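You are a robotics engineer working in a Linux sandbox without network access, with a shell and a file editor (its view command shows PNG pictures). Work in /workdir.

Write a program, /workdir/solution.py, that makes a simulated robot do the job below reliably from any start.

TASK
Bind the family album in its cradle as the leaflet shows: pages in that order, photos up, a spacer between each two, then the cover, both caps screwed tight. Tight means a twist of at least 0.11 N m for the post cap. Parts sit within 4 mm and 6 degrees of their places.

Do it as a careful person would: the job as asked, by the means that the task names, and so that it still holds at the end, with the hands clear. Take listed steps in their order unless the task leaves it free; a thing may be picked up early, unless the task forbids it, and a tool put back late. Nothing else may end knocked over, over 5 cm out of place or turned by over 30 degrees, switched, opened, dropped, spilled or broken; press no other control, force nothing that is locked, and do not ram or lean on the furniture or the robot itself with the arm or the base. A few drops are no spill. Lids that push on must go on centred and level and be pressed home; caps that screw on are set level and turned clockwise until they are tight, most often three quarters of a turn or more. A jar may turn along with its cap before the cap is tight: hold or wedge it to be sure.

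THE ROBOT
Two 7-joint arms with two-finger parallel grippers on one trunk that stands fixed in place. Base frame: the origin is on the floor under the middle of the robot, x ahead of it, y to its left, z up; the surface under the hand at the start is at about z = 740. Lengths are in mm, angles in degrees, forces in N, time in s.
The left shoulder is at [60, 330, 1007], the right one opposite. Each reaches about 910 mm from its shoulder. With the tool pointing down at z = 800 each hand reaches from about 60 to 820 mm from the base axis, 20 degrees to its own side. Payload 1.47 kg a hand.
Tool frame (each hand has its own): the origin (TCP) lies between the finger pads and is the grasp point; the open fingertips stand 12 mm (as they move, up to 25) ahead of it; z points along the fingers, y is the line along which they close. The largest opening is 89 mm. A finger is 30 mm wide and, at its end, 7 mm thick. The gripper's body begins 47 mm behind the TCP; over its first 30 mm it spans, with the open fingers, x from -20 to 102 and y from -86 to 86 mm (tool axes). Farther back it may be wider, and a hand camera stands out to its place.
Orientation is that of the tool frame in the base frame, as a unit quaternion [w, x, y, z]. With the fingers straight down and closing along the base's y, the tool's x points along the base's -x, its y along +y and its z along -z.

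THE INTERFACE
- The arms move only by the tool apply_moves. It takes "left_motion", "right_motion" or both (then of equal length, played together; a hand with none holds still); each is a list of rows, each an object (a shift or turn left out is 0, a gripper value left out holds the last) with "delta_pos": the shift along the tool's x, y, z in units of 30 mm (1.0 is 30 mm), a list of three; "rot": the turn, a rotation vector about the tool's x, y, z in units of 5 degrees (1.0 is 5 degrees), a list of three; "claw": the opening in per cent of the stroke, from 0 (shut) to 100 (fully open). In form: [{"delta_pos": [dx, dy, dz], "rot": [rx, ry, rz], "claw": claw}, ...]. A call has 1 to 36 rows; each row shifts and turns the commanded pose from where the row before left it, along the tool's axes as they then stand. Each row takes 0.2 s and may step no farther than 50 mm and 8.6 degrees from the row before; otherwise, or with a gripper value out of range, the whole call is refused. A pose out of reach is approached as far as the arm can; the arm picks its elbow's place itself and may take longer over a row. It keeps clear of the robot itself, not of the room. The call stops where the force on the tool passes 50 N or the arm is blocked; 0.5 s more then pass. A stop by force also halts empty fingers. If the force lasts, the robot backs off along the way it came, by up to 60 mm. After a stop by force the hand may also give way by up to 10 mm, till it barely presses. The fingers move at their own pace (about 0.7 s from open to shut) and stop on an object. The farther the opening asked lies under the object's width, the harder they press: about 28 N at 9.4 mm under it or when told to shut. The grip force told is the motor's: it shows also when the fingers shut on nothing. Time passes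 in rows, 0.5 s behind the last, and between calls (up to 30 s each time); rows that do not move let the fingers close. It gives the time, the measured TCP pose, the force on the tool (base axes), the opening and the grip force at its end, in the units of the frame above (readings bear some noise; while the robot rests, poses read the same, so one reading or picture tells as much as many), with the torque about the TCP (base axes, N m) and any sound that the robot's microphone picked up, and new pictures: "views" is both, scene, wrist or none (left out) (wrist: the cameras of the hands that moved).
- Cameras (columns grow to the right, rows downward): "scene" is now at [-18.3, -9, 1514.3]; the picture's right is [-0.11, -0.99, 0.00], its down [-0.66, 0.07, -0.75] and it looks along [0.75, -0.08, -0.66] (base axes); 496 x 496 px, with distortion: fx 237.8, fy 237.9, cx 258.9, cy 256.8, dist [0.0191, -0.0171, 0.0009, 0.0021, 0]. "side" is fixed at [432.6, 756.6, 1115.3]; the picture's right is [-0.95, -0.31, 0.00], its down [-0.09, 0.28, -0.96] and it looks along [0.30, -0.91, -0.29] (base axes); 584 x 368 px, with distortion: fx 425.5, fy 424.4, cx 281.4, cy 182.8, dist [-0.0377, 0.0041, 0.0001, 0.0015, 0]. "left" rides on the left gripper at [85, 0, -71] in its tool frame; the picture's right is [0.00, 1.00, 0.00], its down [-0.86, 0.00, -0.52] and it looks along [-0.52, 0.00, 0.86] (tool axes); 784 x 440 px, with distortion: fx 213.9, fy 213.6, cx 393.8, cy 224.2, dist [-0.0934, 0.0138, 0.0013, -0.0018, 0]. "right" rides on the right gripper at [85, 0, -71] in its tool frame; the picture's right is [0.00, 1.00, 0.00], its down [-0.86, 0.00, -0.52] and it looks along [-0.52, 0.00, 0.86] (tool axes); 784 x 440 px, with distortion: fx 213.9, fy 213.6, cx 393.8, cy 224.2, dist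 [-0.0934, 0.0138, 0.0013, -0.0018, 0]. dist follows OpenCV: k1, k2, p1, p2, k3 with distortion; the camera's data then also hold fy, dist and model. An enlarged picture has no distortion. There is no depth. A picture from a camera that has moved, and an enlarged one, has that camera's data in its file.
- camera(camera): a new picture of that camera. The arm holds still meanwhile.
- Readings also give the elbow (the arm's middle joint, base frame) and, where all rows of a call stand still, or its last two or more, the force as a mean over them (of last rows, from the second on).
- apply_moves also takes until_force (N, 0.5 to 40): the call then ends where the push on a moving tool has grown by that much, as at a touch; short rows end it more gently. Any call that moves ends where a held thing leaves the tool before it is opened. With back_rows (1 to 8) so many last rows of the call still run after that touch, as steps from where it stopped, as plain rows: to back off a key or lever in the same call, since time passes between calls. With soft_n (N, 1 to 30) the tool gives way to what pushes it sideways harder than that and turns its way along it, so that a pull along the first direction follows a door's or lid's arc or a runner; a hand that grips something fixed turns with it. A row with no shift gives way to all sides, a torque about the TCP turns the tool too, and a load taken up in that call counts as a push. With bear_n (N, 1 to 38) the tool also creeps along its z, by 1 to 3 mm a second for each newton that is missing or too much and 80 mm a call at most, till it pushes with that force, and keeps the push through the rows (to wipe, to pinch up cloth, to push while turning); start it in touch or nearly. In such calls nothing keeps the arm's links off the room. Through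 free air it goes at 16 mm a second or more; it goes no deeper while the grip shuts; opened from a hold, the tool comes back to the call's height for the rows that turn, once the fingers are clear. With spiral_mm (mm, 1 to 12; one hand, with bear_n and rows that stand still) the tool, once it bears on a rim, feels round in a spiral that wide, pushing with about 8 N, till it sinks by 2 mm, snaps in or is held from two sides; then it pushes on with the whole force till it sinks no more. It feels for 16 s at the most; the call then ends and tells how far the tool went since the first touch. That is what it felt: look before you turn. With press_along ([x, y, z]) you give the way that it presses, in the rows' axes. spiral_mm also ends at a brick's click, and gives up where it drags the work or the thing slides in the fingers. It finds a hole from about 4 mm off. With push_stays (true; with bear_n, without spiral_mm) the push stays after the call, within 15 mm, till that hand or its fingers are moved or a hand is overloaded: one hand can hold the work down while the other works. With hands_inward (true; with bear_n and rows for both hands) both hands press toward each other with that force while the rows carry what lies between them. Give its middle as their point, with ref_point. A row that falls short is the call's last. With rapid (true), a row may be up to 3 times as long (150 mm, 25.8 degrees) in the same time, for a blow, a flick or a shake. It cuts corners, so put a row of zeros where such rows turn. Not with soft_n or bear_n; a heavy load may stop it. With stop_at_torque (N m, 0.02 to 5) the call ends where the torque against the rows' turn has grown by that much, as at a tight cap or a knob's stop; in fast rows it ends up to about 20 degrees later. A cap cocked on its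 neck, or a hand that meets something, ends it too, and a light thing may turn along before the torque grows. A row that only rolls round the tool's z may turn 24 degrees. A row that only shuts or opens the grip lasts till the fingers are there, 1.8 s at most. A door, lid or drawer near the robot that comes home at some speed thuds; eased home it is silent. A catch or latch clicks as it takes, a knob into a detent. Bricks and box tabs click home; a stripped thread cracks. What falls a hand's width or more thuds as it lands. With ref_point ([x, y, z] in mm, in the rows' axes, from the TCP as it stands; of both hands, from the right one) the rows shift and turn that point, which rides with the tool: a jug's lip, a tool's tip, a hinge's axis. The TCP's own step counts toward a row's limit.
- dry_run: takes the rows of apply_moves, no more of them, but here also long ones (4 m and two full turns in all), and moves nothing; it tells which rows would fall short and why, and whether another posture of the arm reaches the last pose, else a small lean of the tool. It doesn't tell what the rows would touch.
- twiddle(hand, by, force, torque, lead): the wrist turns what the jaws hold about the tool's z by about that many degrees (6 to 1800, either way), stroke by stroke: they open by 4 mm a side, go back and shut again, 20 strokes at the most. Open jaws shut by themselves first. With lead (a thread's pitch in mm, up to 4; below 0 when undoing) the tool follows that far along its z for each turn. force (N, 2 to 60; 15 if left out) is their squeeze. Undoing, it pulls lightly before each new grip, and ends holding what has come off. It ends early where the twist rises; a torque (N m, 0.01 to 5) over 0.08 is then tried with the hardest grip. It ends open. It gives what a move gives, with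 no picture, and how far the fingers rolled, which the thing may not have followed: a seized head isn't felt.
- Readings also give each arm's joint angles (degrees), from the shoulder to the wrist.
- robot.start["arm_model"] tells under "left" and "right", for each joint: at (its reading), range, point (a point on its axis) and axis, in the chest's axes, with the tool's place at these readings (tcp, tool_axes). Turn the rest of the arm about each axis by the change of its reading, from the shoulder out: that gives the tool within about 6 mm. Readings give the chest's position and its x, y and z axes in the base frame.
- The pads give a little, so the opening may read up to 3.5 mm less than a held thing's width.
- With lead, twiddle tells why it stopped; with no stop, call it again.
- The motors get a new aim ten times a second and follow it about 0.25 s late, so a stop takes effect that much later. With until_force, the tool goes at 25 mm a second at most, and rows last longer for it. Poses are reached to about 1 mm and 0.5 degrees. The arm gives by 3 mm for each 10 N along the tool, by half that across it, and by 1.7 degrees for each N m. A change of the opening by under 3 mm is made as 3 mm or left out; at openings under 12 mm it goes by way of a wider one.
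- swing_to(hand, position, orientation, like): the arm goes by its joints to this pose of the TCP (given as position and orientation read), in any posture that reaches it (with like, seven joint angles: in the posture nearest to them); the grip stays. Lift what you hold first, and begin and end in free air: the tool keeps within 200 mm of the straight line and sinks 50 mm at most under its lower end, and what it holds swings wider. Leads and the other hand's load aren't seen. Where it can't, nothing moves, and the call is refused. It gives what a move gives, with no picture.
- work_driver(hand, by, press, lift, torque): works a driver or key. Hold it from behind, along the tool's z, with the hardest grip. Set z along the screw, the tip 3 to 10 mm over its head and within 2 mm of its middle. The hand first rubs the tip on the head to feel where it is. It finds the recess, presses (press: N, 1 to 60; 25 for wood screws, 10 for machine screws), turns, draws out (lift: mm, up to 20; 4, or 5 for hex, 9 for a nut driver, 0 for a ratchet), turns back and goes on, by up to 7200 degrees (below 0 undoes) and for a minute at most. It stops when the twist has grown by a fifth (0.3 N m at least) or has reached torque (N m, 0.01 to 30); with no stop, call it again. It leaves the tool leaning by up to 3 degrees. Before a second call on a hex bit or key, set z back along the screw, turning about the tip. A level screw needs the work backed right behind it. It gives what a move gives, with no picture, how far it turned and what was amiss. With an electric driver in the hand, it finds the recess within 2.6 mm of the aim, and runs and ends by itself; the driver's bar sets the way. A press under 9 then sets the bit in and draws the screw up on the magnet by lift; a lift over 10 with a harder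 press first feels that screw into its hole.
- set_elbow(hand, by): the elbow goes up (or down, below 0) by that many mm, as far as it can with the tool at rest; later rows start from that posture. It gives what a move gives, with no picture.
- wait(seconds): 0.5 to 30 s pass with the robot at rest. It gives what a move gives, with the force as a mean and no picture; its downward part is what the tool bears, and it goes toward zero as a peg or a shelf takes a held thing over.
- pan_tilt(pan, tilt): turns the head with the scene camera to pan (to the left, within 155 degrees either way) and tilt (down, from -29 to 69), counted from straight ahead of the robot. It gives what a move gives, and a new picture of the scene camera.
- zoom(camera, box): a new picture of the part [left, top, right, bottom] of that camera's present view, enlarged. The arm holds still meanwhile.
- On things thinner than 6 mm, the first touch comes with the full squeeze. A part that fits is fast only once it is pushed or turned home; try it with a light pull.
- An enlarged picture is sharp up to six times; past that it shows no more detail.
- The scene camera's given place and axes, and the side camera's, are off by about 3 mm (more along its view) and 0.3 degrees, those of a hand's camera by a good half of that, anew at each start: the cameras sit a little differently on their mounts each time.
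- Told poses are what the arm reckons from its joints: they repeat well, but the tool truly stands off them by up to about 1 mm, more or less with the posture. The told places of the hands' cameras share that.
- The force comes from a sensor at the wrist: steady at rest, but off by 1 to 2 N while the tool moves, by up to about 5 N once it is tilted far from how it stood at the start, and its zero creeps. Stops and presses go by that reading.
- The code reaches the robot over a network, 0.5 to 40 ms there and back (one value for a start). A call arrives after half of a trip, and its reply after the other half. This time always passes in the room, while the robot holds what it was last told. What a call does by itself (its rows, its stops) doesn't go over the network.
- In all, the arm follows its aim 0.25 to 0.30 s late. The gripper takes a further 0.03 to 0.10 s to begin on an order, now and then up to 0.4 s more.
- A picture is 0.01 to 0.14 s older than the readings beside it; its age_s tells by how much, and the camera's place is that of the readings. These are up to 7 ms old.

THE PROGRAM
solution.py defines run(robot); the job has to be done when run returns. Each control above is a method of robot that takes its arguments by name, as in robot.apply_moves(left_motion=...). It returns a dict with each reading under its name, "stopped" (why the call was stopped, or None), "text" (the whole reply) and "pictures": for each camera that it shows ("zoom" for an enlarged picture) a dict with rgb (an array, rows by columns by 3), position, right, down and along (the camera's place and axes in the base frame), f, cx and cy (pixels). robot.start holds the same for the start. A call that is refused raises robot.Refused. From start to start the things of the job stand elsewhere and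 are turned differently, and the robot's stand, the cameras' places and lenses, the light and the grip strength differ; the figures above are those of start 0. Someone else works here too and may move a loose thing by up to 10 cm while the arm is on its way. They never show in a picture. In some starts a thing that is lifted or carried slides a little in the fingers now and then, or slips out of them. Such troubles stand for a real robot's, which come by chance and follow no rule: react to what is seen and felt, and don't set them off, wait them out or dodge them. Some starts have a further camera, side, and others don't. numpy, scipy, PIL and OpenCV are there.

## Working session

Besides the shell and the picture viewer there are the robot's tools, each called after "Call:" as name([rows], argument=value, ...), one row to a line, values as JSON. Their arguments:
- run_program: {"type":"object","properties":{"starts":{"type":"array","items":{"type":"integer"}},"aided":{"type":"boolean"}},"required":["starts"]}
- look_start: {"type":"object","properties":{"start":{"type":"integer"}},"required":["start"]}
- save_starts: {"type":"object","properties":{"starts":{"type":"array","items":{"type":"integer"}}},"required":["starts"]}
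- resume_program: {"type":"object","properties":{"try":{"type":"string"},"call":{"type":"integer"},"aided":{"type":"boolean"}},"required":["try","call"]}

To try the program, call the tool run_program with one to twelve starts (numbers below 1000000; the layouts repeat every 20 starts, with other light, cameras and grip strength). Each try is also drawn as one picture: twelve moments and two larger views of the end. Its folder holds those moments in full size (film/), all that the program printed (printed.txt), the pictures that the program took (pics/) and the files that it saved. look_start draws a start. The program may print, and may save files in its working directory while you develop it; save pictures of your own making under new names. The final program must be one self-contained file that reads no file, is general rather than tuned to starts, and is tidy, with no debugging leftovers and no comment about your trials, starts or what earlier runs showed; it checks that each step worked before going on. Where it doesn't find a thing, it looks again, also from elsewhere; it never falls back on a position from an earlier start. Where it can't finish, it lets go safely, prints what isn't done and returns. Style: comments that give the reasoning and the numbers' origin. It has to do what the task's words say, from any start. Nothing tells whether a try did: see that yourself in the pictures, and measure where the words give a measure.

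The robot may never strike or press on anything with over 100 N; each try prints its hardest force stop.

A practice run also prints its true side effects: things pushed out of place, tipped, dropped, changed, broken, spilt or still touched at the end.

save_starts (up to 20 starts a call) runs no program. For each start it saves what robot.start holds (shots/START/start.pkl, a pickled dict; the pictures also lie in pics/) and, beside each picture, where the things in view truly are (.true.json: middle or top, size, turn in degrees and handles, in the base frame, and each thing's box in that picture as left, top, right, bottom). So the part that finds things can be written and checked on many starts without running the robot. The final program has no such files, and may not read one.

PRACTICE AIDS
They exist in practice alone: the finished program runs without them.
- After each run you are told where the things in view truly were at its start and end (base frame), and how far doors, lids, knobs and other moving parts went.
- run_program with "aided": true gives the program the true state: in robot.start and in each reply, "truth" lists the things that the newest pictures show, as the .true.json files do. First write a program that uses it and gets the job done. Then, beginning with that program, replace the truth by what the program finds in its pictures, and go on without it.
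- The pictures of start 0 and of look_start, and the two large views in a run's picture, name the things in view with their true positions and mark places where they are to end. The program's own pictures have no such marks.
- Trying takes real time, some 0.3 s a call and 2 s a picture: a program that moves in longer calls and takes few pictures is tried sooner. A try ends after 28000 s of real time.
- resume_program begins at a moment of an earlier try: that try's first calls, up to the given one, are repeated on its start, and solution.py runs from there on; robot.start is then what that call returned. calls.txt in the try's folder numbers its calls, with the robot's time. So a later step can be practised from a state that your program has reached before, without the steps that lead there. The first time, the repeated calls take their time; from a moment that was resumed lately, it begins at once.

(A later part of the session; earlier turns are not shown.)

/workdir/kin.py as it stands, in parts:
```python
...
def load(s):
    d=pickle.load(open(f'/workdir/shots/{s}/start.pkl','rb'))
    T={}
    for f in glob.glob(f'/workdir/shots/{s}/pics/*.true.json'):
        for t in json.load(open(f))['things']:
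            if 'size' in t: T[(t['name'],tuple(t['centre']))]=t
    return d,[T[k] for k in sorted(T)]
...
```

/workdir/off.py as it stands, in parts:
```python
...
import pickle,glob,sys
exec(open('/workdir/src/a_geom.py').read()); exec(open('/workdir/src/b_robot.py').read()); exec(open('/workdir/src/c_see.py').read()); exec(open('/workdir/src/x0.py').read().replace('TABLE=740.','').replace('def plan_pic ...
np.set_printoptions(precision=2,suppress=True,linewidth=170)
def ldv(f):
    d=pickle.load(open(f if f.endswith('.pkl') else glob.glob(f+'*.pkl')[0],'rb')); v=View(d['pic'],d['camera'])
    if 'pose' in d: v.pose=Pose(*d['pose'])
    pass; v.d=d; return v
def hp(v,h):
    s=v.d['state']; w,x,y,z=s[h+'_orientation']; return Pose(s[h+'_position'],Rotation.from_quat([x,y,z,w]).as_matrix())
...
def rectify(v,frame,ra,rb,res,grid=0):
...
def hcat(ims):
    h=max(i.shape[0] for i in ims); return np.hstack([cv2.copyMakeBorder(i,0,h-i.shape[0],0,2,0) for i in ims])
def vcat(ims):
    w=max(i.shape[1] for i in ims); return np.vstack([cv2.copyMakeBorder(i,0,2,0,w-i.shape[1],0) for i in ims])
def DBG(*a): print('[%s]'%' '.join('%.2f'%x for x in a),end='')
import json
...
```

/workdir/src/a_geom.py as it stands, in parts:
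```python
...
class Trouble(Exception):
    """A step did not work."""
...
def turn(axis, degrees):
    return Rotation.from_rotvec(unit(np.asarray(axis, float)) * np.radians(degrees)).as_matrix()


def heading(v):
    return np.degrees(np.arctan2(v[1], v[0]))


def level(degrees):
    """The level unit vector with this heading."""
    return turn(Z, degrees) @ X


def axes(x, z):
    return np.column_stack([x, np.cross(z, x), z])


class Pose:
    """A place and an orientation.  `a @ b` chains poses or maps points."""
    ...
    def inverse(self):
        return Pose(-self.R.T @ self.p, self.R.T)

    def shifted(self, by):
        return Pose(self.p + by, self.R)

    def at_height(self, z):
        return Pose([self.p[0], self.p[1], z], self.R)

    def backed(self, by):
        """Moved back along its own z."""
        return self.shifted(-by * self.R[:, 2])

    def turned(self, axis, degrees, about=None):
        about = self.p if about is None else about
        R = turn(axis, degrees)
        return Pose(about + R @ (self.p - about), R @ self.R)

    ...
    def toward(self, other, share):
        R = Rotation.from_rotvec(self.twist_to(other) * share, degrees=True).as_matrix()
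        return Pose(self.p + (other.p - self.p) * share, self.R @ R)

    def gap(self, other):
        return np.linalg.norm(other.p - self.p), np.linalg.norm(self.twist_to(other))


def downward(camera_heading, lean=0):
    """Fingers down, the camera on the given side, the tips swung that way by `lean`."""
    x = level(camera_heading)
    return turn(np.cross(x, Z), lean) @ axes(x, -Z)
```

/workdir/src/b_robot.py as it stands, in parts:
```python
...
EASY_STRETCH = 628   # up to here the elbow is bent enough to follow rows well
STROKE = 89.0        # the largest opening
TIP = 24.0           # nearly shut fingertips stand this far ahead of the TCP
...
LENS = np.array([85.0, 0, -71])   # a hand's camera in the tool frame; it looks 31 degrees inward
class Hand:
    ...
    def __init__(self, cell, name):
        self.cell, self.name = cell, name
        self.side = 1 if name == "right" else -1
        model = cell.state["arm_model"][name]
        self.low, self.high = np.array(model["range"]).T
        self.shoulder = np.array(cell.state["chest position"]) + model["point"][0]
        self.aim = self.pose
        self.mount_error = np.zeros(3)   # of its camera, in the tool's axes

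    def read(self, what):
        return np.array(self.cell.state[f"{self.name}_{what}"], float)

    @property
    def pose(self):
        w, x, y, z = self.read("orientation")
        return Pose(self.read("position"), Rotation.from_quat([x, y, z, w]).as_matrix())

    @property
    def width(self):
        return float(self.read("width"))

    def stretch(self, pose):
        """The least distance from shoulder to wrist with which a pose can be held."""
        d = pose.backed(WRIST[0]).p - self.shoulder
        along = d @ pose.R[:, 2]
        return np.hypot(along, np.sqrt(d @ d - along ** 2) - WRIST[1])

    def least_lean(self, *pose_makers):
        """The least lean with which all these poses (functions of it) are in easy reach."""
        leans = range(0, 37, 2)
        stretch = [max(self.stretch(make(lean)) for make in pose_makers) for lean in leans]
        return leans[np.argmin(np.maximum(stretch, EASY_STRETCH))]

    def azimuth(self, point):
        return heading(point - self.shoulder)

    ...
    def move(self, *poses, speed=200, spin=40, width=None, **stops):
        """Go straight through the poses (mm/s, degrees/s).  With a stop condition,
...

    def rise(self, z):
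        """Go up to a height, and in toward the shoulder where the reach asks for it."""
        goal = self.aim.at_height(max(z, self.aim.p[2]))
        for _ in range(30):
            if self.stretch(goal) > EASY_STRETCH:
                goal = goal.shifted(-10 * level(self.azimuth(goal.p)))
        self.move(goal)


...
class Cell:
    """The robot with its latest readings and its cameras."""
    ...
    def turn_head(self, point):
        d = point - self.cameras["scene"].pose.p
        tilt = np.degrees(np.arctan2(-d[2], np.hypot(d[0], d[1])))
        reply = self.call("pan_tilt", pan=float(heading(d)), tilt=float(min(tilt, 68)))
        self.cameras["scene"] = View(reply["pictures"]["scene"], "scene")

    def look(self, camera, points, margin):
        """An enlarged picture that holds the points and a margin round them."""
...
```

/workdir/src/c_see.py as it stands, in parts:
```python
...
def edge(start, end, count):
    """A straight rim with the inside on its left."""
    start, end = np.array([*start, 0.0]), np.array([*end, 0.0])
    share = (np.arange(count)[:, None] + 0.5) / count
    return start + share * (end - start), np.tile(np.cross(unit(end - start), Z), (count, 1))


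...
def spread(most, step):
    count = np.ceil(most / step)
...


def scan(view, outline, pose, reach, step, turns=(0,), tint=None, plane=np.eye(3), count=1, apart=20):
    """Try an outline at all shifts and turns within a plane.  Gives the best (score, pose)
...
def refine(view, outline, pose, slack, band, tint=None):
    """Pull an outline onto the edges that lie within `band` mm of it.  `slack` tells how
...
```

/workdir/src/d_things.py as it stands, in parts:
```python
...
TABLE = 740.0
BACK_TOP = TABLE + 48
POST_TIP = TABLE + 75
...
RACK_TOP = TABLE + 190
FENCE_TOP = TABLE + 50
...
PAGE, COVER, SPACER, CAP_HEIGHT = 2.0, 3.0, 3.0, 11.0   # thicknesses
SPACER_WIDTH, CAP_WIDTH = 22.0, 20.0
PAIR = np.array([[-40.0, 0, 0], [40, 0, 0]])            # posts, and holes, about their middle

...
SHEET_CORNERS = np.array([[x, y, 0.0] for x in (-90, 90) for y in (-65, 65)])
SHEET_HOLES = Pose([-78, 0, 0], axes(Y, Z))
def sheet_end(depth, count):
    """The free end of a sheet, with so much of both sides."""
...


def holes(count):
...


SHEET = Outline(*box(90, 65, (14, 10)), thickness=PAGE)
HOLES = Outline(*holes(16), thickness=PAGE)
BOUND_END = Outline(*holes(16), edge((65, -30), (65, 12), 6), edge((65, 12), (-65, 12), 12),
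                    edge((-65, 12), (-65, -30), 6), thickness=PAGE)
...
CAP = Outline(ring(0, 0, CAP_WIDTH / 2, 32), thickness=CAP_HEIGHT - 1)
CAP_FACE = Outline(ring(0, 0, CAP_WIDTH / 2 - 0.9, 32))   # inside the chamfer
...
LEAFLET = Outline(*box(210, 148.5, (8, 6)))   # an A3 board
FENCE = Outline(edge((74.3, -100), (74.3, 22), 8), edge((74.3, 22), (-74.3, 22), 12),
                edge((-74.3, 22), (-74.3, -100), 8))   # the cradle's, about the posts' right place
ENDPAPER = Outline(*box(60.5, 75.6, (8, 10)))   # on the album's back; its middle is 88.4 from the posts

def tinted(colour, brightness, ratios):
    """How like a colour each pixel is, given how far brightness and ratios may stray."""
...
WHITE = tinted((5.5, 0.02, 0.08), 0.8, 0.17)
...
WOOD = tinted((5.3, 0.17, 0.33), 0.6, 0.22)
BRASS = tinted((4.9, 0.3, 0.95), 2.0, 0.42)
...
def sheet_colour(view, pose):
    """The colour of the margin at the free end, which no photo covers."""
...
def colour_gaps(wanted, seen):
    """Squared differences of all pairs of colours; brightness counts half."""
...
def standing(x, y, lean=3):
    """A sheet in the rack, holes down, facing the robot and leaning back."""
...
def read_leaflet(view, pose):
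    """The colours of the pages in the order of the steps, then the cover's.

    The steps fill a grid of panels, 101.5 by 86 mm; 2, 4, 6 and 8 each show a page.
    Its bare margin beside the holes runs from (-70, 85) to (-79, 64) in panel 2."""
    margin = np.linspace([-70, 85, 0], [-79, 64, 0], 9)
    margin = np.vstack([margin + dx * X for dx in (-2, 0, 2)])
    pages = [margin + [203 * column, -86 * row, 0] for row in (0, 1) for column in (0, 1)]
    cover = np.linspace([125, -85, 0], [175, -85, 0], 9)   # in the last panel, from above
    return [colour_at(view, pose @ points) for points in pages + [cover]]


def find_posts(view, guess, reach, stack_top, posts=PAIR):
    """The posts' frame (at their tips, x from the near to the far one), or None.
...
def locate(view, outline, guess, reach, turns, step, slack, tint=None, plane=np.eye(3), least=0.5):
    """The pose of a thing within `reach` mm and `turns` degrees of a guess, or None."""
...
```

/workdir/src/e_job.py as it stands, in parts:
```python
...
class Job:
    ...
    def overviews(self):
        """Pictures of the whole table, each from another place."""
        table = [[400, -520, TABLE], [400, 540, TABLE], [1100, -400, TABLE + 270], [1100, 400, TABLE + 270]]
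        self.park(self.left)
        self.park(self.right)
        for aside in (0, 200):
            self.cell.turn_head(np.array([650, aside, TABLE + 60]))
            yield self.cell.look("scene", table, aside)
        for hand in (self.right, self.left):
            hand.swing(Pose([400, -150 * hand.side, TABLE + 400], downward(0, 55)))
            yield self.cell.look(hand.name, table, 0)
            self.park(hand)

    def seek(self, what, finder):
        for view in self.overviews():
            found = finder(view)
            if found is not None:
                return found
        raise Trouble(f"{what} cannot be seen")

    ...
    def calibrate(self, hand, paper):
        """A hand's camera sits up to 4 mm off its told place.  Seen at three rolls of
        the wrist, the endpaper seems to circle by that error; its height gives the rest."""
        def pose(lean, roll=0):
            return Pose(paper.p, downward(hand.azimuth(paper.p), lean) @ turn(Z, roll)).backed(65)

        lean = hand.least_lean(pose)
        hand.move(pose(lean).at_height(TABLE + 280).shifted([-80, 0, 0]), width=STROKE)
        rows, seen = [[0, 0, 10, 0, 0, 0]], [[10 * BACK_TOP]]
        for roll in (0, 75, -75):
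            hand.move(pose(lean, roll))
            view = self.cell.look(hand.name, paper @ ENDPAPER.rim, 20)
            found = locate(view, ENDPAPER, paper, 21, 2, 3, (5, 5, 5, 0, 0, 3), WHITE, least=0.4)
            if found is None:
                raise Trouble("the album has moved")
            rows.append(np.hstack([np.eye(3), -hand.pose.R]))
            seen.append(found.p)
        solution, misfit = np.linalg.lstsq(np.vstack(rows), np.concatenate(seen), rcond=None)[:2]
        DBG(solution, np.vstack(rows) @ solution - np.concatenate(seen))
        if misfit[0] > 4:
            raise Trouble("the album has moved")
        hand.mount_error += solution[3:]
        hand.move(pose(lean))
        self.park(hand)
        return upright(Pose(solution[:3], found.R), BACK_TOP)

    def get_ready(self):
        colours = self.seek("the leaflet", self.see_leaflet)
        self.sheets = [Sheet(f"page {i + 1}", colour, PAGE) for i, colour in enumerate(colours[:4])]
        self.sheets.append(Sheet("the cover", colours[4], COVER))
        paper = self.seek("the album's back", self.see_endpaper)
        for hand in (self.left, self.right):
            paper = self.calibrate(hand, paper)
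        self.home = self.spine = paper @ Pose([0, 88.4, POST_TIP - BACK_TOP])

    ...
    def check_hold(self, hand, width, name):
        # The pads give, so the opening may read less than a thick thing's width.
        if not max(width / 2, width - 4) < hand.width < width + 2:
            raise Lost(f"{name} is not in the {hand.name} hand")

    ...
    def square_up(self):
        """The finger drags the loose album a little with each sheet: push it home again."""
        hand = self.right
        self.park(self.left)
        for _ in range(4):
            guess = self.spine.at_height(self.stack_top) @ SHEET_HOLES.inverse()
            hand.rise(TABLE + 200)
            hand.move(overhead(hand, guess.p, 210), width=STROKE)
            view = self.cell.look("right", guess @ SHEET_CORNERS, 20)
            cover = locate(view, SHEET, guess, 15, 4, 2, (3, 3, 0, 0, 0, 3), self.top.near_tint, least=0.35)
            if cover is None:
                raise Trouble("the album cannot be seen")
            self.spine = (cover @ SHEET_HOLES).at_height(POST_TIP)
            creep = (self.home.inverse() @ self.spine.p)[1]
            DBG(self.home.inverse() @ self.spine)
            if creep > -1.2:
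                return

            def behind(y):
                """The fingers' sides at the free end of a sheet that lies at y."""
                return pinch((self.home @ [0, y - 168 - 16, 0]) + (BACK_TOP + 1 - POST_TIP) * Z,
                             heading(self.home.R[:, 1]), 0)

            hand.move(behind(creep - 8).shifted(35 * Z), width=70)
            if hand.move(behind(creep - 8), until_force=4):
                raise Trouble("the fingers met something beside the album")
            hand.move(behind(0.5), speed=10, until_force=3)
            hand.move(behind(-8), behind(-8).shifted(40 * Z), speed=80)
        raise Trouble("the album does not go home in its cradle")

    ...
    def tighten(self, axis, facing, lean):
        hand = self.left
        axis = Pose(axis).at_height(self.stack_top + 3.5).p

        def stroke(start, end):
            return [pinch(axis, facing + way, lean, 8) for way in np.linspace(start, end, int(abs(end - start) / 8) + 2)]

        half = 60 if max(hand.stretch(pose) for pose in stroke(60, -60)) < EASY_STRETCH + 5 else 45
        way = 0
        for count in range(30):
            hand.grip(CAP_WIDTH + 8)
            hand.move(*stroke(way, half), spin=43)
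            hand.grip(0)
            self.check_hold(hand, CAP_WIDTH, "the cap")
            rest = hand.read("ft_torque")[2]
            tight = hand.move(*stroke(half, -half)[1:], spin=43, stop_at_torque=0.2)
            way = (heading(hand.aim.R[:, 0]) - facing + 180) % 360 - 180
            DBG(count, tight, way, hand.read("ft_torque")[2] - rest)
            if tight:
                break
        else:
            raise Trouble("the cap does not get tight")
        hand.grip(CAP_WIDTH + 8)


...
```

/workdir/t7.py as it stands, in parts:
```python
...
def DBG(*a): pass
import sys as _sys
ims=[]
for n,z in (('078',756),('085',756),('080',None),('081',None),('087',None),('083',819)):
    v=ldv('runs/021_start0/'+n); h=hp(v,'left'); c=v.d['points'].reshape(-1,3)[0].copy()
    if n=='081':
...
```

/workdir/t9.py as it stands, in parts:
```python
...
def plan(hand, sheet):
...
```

```bash
cd /workdir && cat > src/e_holds.py <<'E'


# ---------------------------------------------------------------- holds

LAY_TILT = 9   # free end up, so that the lower finger (12.5 thick) clears the stack

# The left hand holds a sheet by its near edge, on the bare part beside the small photo.
# Its tip lies deep enough for the sheet to balance on that finger and on its bound end.
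SIDE_GRIP = Pose([45, -31, 0], turn(Z, -12) @ axes(-X, Y)).backed(TIP)
CARRY_HEIGHT = RACK_TOP + 35   # clears the other sheets even if this one slides a little
HANDOVER = Pose([513, -20, TABLE + 295], axes(Z, Y))   # upright between the arms, holes down


def top_grip(slant):
    """The right hand's hold on a sheet's free end: 22 mm deep, beside the photos."""
    return Pose([68 + slant ** 2 / 125, -25, 0], turn(Z, -slant) @ axes(Y, -X)).backed(TIP)


def lifted(tool, grip, z, way=Z):
    """The tool pose moved till the held sheet's lowest corner is at this height."""
    lowest = (tool @ grip.inverse() @ SHEET_CORNERS)[:, 2].min()
    return tool.shifted((z - lowest) / way[2] * way)


def plan_draw(hand, sheet):
    """How to draw a sheet: the hold, and the tool's poses at the grip, out of the slot
    and over the rack.  The sheet is first stood nearly upright, so that it would fall
    back into its slot.  Where the arm is too short to lift it straight up, the hold
    slants, the sheet is tipped forward, and it turns in its plane as it rises."""
    lean = np.degrees(np.arcsin(sheet.R[2, 2]))
    plans = []
    for tip, slant in itertools.product((0, 1.5, 3, 4), (0, 12, -12, 25, -25)):
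        grip = top_grip(slant)
        tipped = sheet.turned(sheet.R[:, 1], min(2 - tip - lean, 0), sheet @ [-90, 0, 0])
        up, across, normal = tipped.R.T
        hold = tipped @ grip
        for lift, swing, shift in itertools.product(
                (45, 34), (0, 30, -30, 60, -60, 80, -80), (0, 50, -50, 100, -100)):
            free = hold.shifted(lift * up)   # the slots are 26 deep
            out = lifted(free.turned(normal, -swing).shifted(shift * across), grip, CARRY_HEIGHT, up)
            path = [free.toward(out, share) for share in np.linspace(0, 1, 7)]
            dips = any(lifted(pose, grip, TABLE + 7 + lift).p[2] > pose.p[2] for pose in path)
            if dips or abs(slant + swing) > 95:
                continue
            strain = max(hand.stretch(pose) for pose in path + [hold]) - EASY_STRETCH + 8
            cost = (3 * max(strain, 0) + tip ** 2 + abs(slant) / 3 + abs(swing) / 8
                    + abs(shift) / 25 - lift / 2)
            plans.append((cost, grip, hold, free, out))
    return min(plans, key=lambda plan: plan[0])[1:]


def overhead(hand, point, height):
    """The tool pose from which its camera looks straight down on a point."""
    R = downward(hand.azimuth(point), 31)
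    return Pose(point + height * Z - R @ LENS, R)


def pinch(point, camera_heading, lean, ahead=0):
    """Fingers down with their lowest corner at the point's height, and the middle of
    their 32 mm wide ends `ahead` of it."""
    middle = point + ahead * level(camera_heading) + 15 * np.sin(np.radians(lean)) * Z
    return Pose(middle, downward(camera_heading, lean)).backed(TIP)


def room_in_tray(tray, tool, width):
    """How far the ends of the open fingers (7 thick) stay from the tray's rim and rails."""
    ends = tool @ [[x, side * (width / 2 + y), TIP]
                   for x in range(-16, 17, 4) for y in (0, 7) for side in (-1, 1)]
    x, y, _ = (tray.inverse() @ ends).T
    out = np.maximum(np.abs(x), np.abs(y))
    rails = np.abs(x[:, None] - RAILS).min(1) - 4 + 99 * (out > 97)
    return min(np.abs(out - 97).min() - 3, rails.min())


def upright(pose, z):
    return Pose([*pose.p[:2], z], turn(Z, heading(pose.R[:, 0])))


class Sheet:
    """A page or the cover."""

    def __init__(self, name, colour, thickness):
        self.name, self.colour, self.thickness = name, colour, thickness
        self.shades = [tinted(colour, 0.8, 0.27),
                       tinted([min(colour[0] + 0.4, 5.5), *(0.4 * colour[1:])], 0.5, 0.2)]
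        self.pose = None   # in the rack

    def tint(self, image):
        """Its colour on the leaflet, or that colour washed out by strong light."""
        return np.maximum(*(shade(image) for shade in self.shades))
E
cat > src/f_job.py <<'E'


# ---------------------------------------------------------------- the job

class Job:
    def __init__(self, robot):
        self.cell = Cell(robot)
        self.left, self.right = self.cell.left, self.cell.right
        self.sheets = []          # those still to come
        self.top = None           # the last one laid
        self.stack_top = BACK_TOP
        self.spine = None         # the posts' frame, as last seen
        self.tray = None
        self.capped = []          # the posts that bear a tight cap
        self.again = False        # whether the present step has gone wrong before

    # ------------------------------------------------------------ trouble

    def attempt(self, name, step):
        """Do a step, afresh after each trouble; tells whether it is done."""
        for count in range(6):
            self.again = count > 0
            try:
                step()
                return True
            except Trouble as why:
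                print(f"{name}: {why}")
                DBG('TROUBLE', name, why)
            self.clear(keep_sheet=True)
        return False

    def clear(self, keep_sheet=False):
        """Put back what the hands hold, and take them out of the way.  The left hand
        cannot reach the rack, so it keeps a sheet as long as there is hope."""
        for hand in sorted((self.left, self.right), key=lambda hand: hand.holds):
            try:
                if keep_sheet and hand.holds and self.sheet_passed:
                    continue
                if hand.holds:
                    hand.put_back()
                if not self.parked(hand):
                    hand.load = None
                    hand.grip(hand.width + 8)
                    hand.move(hand.aim.backed(55), speed=80)
            except Trouble as why:
                print(why)
            try:
                self.park(hand)
            except Trouble as why:
                print(why)

    @property
    def sheet_passed(self):
        return self.left.holds and self.left.width < 10

    def check_hold(self, hand, width, name):
        # The pads give, so the opening may read less than a thick thing's width.
        if not max(width / 2, width - 4) < hand.width < width + 4:
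            raise Trouble(f"{name} is not in the {hand.name} hand")

    # ------------------------------------------------------------ finding

    def parked(self, hand):
        return hand.aim.gap(hand.rest)[0] < 5

    def park(self, hand):
        if not self.parked(hand):
            hand.rise(TABLE + 320 + 60 * hand.holds)
            hand.swing(hand.rest)

    def overviews(self):
        """Pictures of the whole table, each from another place."""
        table = [[400, -520, TABLE], [400, 540, TABLE],
                 [1100, -400, TABLE + 270], [1100, 400, TABLE + 270]]
        self.park(self.right)
        self.park(self.left)
        for aside in (0, 200):
            self.cell.turn_head(np.array([650, aside, TABLE + 60]))
            yield self.cell.look("scene", table, aside)
        for hand in (self.right, self.left):
            if not hand.holds:
                hand.swing(Pose([400, -150 * hand.side, TABLE + 400], downward(0, 55)))
                yield self.cell.look(hand.name, table, 0)
                self.park(hand)

    def seek(self, what, finder):
        for view in self.overviews():
            found = finder(view)
            if found is not None:
                self.park(self.right)
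                self.park(self.left)
                return found
        raise Trouble(f"{what} cannot be seen")

    def see_leaflet(self, view):
        guess = Pose([900, 0, TABLE + 131], turn(Y, 30) @ axes(-Y, -X))   # it leans back by 30 degrees
        score, pose = scan(view, LEAFLET, guess, 320, 8, spread(36, 3), WHITE)[0]
        view = self.cell.look(view.camera, pose @ LEAFLET.rim, 30)
        pose, share = refine(view, LEAFLET, pose, (8, 8, 8, 2, 1, 3), 10)
        DBG(score, share)
        return read_leaflet(view, pose) if score > 0.65 and share > 0.6 else None

    def see_rack(self, view):
        """The clearest sheet gives the rack's line, along which the others stand.  They are
        matched to the leaflet all at once: a cast of the light then cancels out."""
        def tint(image):
            return np.max([sheet.tint(image) for sheet in self.sheets], axis=0)

        outline = sheet_end(28, 4)
        _, first = scan(view, outline, standing(580, -280), 280, 4, spread(40, 4), tint)[0]
        line = turn(Z, heading(first.R[:, 1]) - 90)
        view = self.cell.look(view.camera, [first @ [90, 0, 0] + x * line[:, 0] for x in (-150, 150)], 90)
        found = scan(view, outline, first, (200, 14), 2, spread(4, 2), tint, line, len(self.sheets), 24)
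        DBG([round(f[0], 2) for f in found])
        if found[-1][0] < 0.45:
            return None
        colours = [sheet_colour(view, pose) for _, pose in found]
        gaps = colour_gaps([sheet.colour for sheet in self.sheets], colours)
        for sheet, i in zip(self.sheets, linear_sum_assignment(gaps)[1]):
            sheet.pose, sheet.colour = found[i][1], colours[i]
        return True

    def see_album(self, view, guess, reach, turns, step, least):
        """The posts' frame, from the topmost sheet or else from the endpaper."""
        outline, tint, to_posts = ENDPAPER, WHITE, Pose([0, 88.4, 0])
        if self.top is not None:
            outline, tint, to_posts = SHEET, self.top.tint, SHEET_HOLES
        guess = guess.at_height(self.stack_top) @ to_posts.inverse()
        found = locate(view, outline, guess, reach, turns, step, (5, 5, 0, 0, 0, 4), tint, least=least)
        return None if found is None else (found @ to_posts).at_height(POST_TIP)

    def find_album(self):
        self.spine = self.seek("the album", lambda view: self.see_album(view, Pose([620, 90, 0]), 300, 30, 4, 0.55))

    def see_posts(self, camera, reach, posts=PAIR):
        view = self.cell.look(camera, self.spine @ posts, reach + 8)
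        self.spine = find_posts(view, self.spine.at_height(POST_TIP), reach, self.stack_top, posts)
        if self.spine is None:
            raise Trouble("the posts are not where they were")

    def calibrate(self, hand):
        """A hand's camera sits up to 4 mm off its told place.  Seen at three rolls of
        the wrist, the endpaper seems to circle by that error; its height gives the rest."""
        paper = self.spine.at_height(BACK_TOP) @ Pose([0, -88.4, 0])

        def pose(lean, roll=0):
            return Pose(paper.p, downward(hand.azimuth(paper.p), lean) @ turn(Z, roll)).backed(65)

        lean = hand.least_lean(pose)
        hand.move(pose(lean).at_height(TABLE + 280).shifted([-80, 0, 0]), width=STROKE)
        rows, seen = [[0, 0, 10, 0, 0, 0]], [[10 * BACK_TOP]]
        for roll in (0, 75, -75):
            hand.move(pose(lean, roll))
            view = self.cell.look(hand.name, paper @ ENDPAPER.rim, 20)
            found = locate(view, ENDPAPER, paper, 21, 2, 3, (5, 5, 5, 0, 0, 3), WHITE, least=0.4)
            if found is None:
                raise Trouble("the album has moved")
            rows.append(np.hstack([np.eye(3), -hand.pose.R]))
            seen.append(found.p)
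        solution, misfit = np.linalg.lstsq(np.vstack(rows), np.concatenate(seen), rcond=None)[:2]
        DBG(solution, misfit)
        if misfit[0] > 4:
            raise Trouble("the album has moved")
        hand.mount_error += solution[3:]
        hand.move(pose(lean))
        self.park(hand)
        self.spine = upright(Pose(solution[:3], found.R), POST_TIP) @ Pose([0, 88.4, 0])

    def get_ready(self):
        colours = self.seek("the leaflet", self.see_leaflet)
        self.sheets = [Sheet(f"page {i + 1}", colour, PAGE) for i, colour in enumerate(colours[:4])]
        self.sheets.append(Sheet("the cover", colours[4], COVER))
        self.find_album()
        self.calibrate(self.left)
        self.calibrate(self.right)

    def lies_in_place(self, view, outline, thickness, tint):
        """Whether a sheet or spacer lies flat on the stack: only with both posts through
        its holes can it lie that low.  If so, it counts to the stack."""
        guess = self.spine.at_height(self.stack_top + thickness)
        found = locate(view, outline, guess, 10, 3, 1, (2, 2, 4, 0, 2, 2), tint, least=0.35)
        if found is None or np.abs((found @ PAIR)[:, 2] - guess.p[2]).max() > 4:
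            return False
        self.stack_top += thickness
        self.spine = upright(found, POST_TIP)
        return True

    # ------------------------------------------------------------ sheets

    def add_sheet(self):
        sheet = self.sheets[0]
        if not self.sheet_passed:
            if self.again and self.sheet_lies(sheet, 260):
                return
            self.draw_sheet(sheet)
            self.pass_sheet(sheet)
        self.lay_sheet(sheet)
        if not self.sheet_lies(sheet, 210):
            raise Trouble("it does not lie on the posts")

    def sheet_lies(self, sheet, height):
        if self.spine is None:
            self.find_album()
        self.right.move(overhead(self.right, self.spine @ [0, -5, 0], height), width=STROKE)
        view = self.cell.look("right", self.spine @ PAIR, 45)
        self.right.rise(TABLE + 300)
        if not self.lies_in_place(view, BOUND_END, sheet.thickness, sheet.tint):
            return False
        # The sheet below has the same outline, so the colour has to tell them apart.
        self.top = self.sheets.pop(0)
        return True

    def draw_sheet(self, sheet):
        """Take a sheet out of the rack with the right hand."""
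        hand = self.right
        if sheet.pose is None:
            self.seek(sheet.name, self.see_rack)
        grip = plan_draw(hand, sheet.pose)[0]
        # From 35 mm before the sheet the camera sees its face, and so its lean.
        lookout = (sheet.pose @ grip).shifted(75 * Z + 35 * sheet.pose.R[:, 2]).turned(sheet.pose.R[:, 1], -15)
        self.park(self.left)
        self.park(hand)
        hand.swing(lookout.shifted([-50, 0, 50]))
        hand.move(lookout, width=18)
        view = self.cell.look("right", sheet.pose @ SHEET_CORNERS, 35)
        guess, sheet.pose = sheet.pose, None
        score, guess = scan(view, sheet_end(60, 5), guess, 20, 1.5, spread(4, 1), sheet.tint)[0]
        pose, share = refine(view, sheet_end(130, 12), guess, (1.5, 4, 6, 3, 4, 0), 3)
        gaps = colour_gaps([other.colour for other in self.sheets], [sheet_colour(view, pose)])
        DBG(score, share, pose @ [90, 0, 0], np.degrees(np.arcsin(pose.R[2, 2])), gaps.ravel())
        if score < 0.42 or share < 0.6 or gaps.argmin() > 0:
            raise Trouble("it is not where it was seen")
        sheet.pose = pose = pose.shifted((RACK_TOP - (pose @ [90, 0, 0])[2]) * Z)
        pose = pose.backed(sheet.thickness / 2)
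        grip, hold, free, out = plan_draw(hand, pose)
        # The sheets lean back, so the gap behind may be the narrower: keep 2 mm forward.
        astride = Pose((pose @ grip).p + 2 * pose.R[:, 2], hold.R)
        hand.move(astride.shifted(34 * pose.R[:, 0]), speed=100)
        if hand.move(astride, until_force=5):
            raise Trouble("the fingers met something beside it")
        hand.move(hold, speed=30, width=8)
        hand.grip(0)
        self.check_hold(hand, sheet.thickness, "it")
        hand.load, hand.way_back = grip.inverse(), [hold]
        # Draw it in before turning it, which takes reach.
        near = Pose([470, -230, out.p[2]], out.R)
        path = [near.toward(HANDOVER @ grip, share) for share in np.linspace(0, 1, 11)]
        path = [lifted(pose, grip, CARRY_HEIGHT) for pose in path[:5]] + path[5:]
        hand.carry(free, speed=50)
        hand.carry(out, speed=100, spin=30)
        hand.carry(*path)
        self.check_hold(hand, sheet.thickness, "it")

    def pass_sheet(self, sheet):
        """From the right hand to the left, whose camera first sees how it hangs."""
        left, right = self.left, self.right
        guess = right.pose @ right.load
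        for back, aside in ((75, 180), (110, 130), (50, 230)):
            left.swing((guess @ SIDE_GRIP).backed(back).shifted(aside * Y))
            view = self.cell.look("left", guess @ SHEET_CORNERS, 40)
            pose = locate(view, SHEET, guess, 36, 20, 3, (5, 5, 1, 0, 0, 4), sheet.tint, guess.R, 0.4)
            if pose is not None:
                break
        else:
            raise Trouble("it cannot be seen in the right hand")
        take = pose.backed(sheet.thickness / 2) @ SIDE_GRIP
        left.move(take.backed(75), width=30)
        left.move(take, speed=80)
        left.grip(0)
        self.check_hold(left, sheet.thickness, "it")
        left.load, right.load = left.pose.inverse() @ pose @ SHEET_HOLES, None
        # Should all else fail, it can be left lying on top of the posts.
        left.way_back = [self.over_posts(sheet, z) for z in (POST_TIP, TABLE + 250)]
        right.grip(30)
        right.move(right.aim.backed(40), right.aim.backed(40).shifted([-40, -170, -30]))

    def over_posts(self, sheet, z, aside=0):
        """The left hand's pose with the sheet's underside this high at the holes."""
        place = self.spine.at_height(z + sheet.thickness) @ Pose([0, aside, 0], turn(X, -LAY_TILT))
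        return place @ self.left.load.inverse()

    def see_holes(self, sheet):
        """How the sheet lies in the left hand; the wider search is for one that has slid."""
        guess = self.left.pose @ self.left.load
        for reach, turns in ((8, 4), (45, 20)):
            view = self.cell.look("right", guess @ PAIR, reach + 22)
            found = locate(view, BOUND_END, guess, reach, turns, 1.5, (3, 3, 3, 0, 0, 3),
                           sheet.tint, guess.R, 0.3)
            if found is not None:
                found, share = refine(view, HOLES, found, (1, 1, 2, 0, 0, 1), 1)
                DBG(share, guess.inverse() @ found)
                if share > 0.7:
                    self.left.load = self.left.pose.inverse() @ found
                    return
        raise Trouble("its holes cannot be seen")

    def line_up(self, place, see):
        """Bring the holes of what the left hand holds over the posts, look and correct.
        Holes of 8 mm take the posts' 3.4 mm tips from 2.3 mm off."""
        hand = self.left
        for _ in range(4):
            hand.move(place(POST_TIP + 11), place(POST_TIP + 4.5), speed=60)
            see()
            off = np.abs(hand.pose @ hand.load @ PAIR - self.spine @ PAIR)[:, :2].max()
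            DBG(off)
            if off < 0.85:
                break
        if off > 1.5:
            raise Trouble("it does not stay over the posts")

    def lay_sheet(self, sheet):
        left, right = self.left, self.right
        if self.again:
            self.find_album()
            left.swing(HANDOVER @ SHEET_HOLES @ left.load.inverse())
        beside = self.over_posts(sheet, POST_TIP + 25, -38)
        left.move(beside.at_height(TABLE + 270))
        left.move(beside)
        lookout = overhead(right, self.spine @ [0, -5, 0], 210)
        right.move(lookout.shifted(60 * Z), lookout, width=STROKE)
        self.see_posts("right", 15)
        left.move(self.over_posts(sheet, POST_TIP + 16), speed=80)
        self.see_holes(sheet)
        self.line_up(lambda z: self.over_posts(sheet, z), lambda: self.see_holes(sheet))
        free = left.read("ft_torque")
        left.move(self.over_posts(sheet, max(self.stack_top + 3.5, BACK_TOP + 9)), speed=15)
        DBG(left.read("ft_torque") - free)
        # Caught on a post's tip, the sheet twists the hand with some 0.4 N m.
        if (left.read("ft_torque") - free) @ self.spine.R[:, 0] > 0.25:
            raise Trouble("it does not go over the posts")
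        bound, left.load = left.pose @ left.load, None
        left.grip(sheet.thickness + 3.5)
        # Slide out under the free end: drawn back, the finger would let the sheet tip off a post.
        out = left.aim.shifted(-76 * bound.R[:, 1]).turned(bound.R[:, 0], 2, bound.p)
        left.move(out, speed=100)
        left.move(out.backed(70), out.backed(70).shifted([0, 60, 120]))

    def square_up(self):
        """The finger drags the loose album a little with each sheet: push it home again."""
        hand = self.right
        if self.again:
            self.find_album()
        self.park(self.left)
        for _ in range(4):
            hand.rise(TABLE + 200)
            hand.move(overhead(hand, self.spine @ [0, -70, -7], 210), width=STROKE)
            view = self.cell.look("right", self.spine @ SHEET_HOLES.inverse() @ SHEET_CORNERS, 45)
            spine = self.see_album(view, self.spine, 15, 4, 2, 0.35)
            home = spine and locate(view, FENCE, spine.at_height(FENCE_TOP) @ Pose([0, 9, 0]),
                                    (6, 16), 3, 2, (3, 3, 0, 0, 0, 3), WOOD)
            if home is None:
                raise Trouble("the album and its cradle cannot be seen")
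            self.spine, creep = spine, (home.inverse() @ spine.p)[1]
            DBG(home.inverse() @ spine)
            if creep > -1.5:
                return

            def behind(y):
                """The fingers' sides (16 from their middle) at the free end of sheets at y."""
                return pinch(home @ [0, y - 168 - 16, -1], heading(home.R[:, 1]), 0)

            hand.move(behind(creep - 8).shifted(35 * Z), width=70)
            if hand.move(behind(creep - 8), until_force=4):
                raise Trouble("the fingers met something beside the album")
            hand.move(behind(0.5), speed=10, until_force=3)
            hand.move(behind(-8), behind(-8).shifted(40 * Z), speed=80)
        raise Trouble("the album does not go home in its cradle")
E
python - <<'E'
p='/workdir/src/b_robot.py'; s=open(p).read()
s=s.replace('''        self.mount_error = np.zeros(3)   # of its camera, in the tool's axes
''','''        self.mount_error = np.zeros(3)   # of its camera, in the tool's axes
        self.load = None                 # the pose of what it holds, in the tool frame
        self.way_back = []               # the poses passed since that was taken
        # Out to the side, the arm is in the way of neither the other nor the head.
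        self.rest = Pose([330, -480 * self.side, 1100], downward(0))
''')
s=s.replace('''    def stretch(self, pose):''','''    @property
    def holds(self):
        return self.load is not None and self.width > 1

    def stretch(self, pose):''')
s=s.replace('''    def rise(self, z):''','''    def carry(self, *poses, **pace):
        self.move(*poses, **pace)
        self.way_back += poses

    def put_back(self):
        """Go back the way it came, and feel for the end."""
        place, *way = self.way_back
        self.rise(way[-1].p[2] if way else 0)
        self.move(*way[::-1], speed=100, spin=30)
        self.move(place, until_force=3)
        self.load = None

    def rise(self, z):''')
open(p,'w').write(s)
p='/workdir/src/d_things.py'; s=open(p).read()
s=s.replace("edge((74.3, -100), (74.3, 22), 8), edge((74.3, 22), (-74.3, 22), 12),\n                edge((-74.3, 22), (-74.3, -100), 8))","edge((74.4, -100), (74.4, 21.4), 8), edge((74.4, 21.4), (-74.4, 21.4), 12),\n                edge((-74.4, 21.4), (-74.4, -100), 8))")
s=s.replace('''PAIR = np.array''','''RAILS = np.array([-5.0, 50])                            # across the tray, from its middle
PAIR = np.array''')
open(p,'w').write(s)
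E
```

```text
(no output)
```

```bash
cd /workdir && cat > t8.py <<'E'
exec(open('off.py').read().replace("def DBG(*a): print('[%s]'%' '.join('%.2f'%x for x in a),end='')","import sys as _sys\nL=[]\ndef DBG(*a): L[:]=a"))
ims=[]
for R in ('021_start0','025_start2','025_start4','025_start6','025_start7'):
    fs=sorted(glob.glob('runs/'+R+'/*_add_cap.pkl'))
    for a,b in zip(fs[::2],fs[1::2]):
        v=ldv(a); g=Pose(v.d['points']); c=locate(v,CAP,g,14,0,1,(2,2,0,0,0,0),BRASS); f,sh=refine(v,CAP_FACE,c,(1,1,0,0,0,0),1,BRASS)
        ims.append(rectify(v,Pose(f.p,turn(Z,-90)),(-12,12),(-12,16),0.16,3)); 
        w=ldv(b); g=Pose(w.d['points']); H=hp(w,'left'); g.R=turn(Z,heading(H.R[:,0])); h=locate(w,CAP_FACE,g,(8,1),0,0.7,(2,1,0,0,0,0),BRASS,g.R,0.3)
        ray=g.inverse()@w.pose.p
        print(R,'face-cap',(f.p-c.p)[:2],'%.2f'%sh,'ray %.2f'%((v.pose.p-c.p)[0]/(v.pose.p-c.p)[2]),'| in hand',(g.inverse()@h).p[:2],'ray %.2f'%(ray[0]/ray[2]))
        ims.append(rectify(w,Pose(h.p,h.R@turn(Z,-90)),(-12,12),(-12,16),0.16,3))
cv2.imwrite('v/a.jpg',vcat([hcat(ims[::2]),hcat(ims[1::2])]))
E
python t8.py
```

```text
021_start0 face-cap [-0.28 -0.  ] 1.00 ray 0.32 | in hand [-0.58  0.36] ray 0.52
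021_start0 face-cap [-0.36 -0.03] 0.97 ray 0.65 | in hand [-0.82  0.  ] ray 1.07
025_start2 face-cap [-0.66 -0.03] 0.97 ray 0.65 | in hand [-0.78 -0.26] ray 1.08
025_start2 face-cap [-0.62 -0.  ] 1.00 ray 0.65 | in hand [-0.78 -0.28] ray 1.05
025_start4 face-cap [-0.87 -0.01] 0.97 ray 0.64 | in hand [-0.6   0.29] ray 1.05
025_start4 face-cap [-0.64  0.04] 0.97 ray 0.63 | in hand [-0.98  0.3 ] ray 1.06
025_start6 face-cap [-0.28  0.08] 1.00 ray 0.33 | in hand [-0.62 -0.76] ray 0.52
025_start6 face-cap [-0.67  0.04] 1.00 ray 0.66 | in hand [-1.02 -0.04] ray 1.06
025_start7 face-cap [-0.48  0.11] 1.00 ray 0.62 | in hand [-1.53 -0.12] ray 1.04
```

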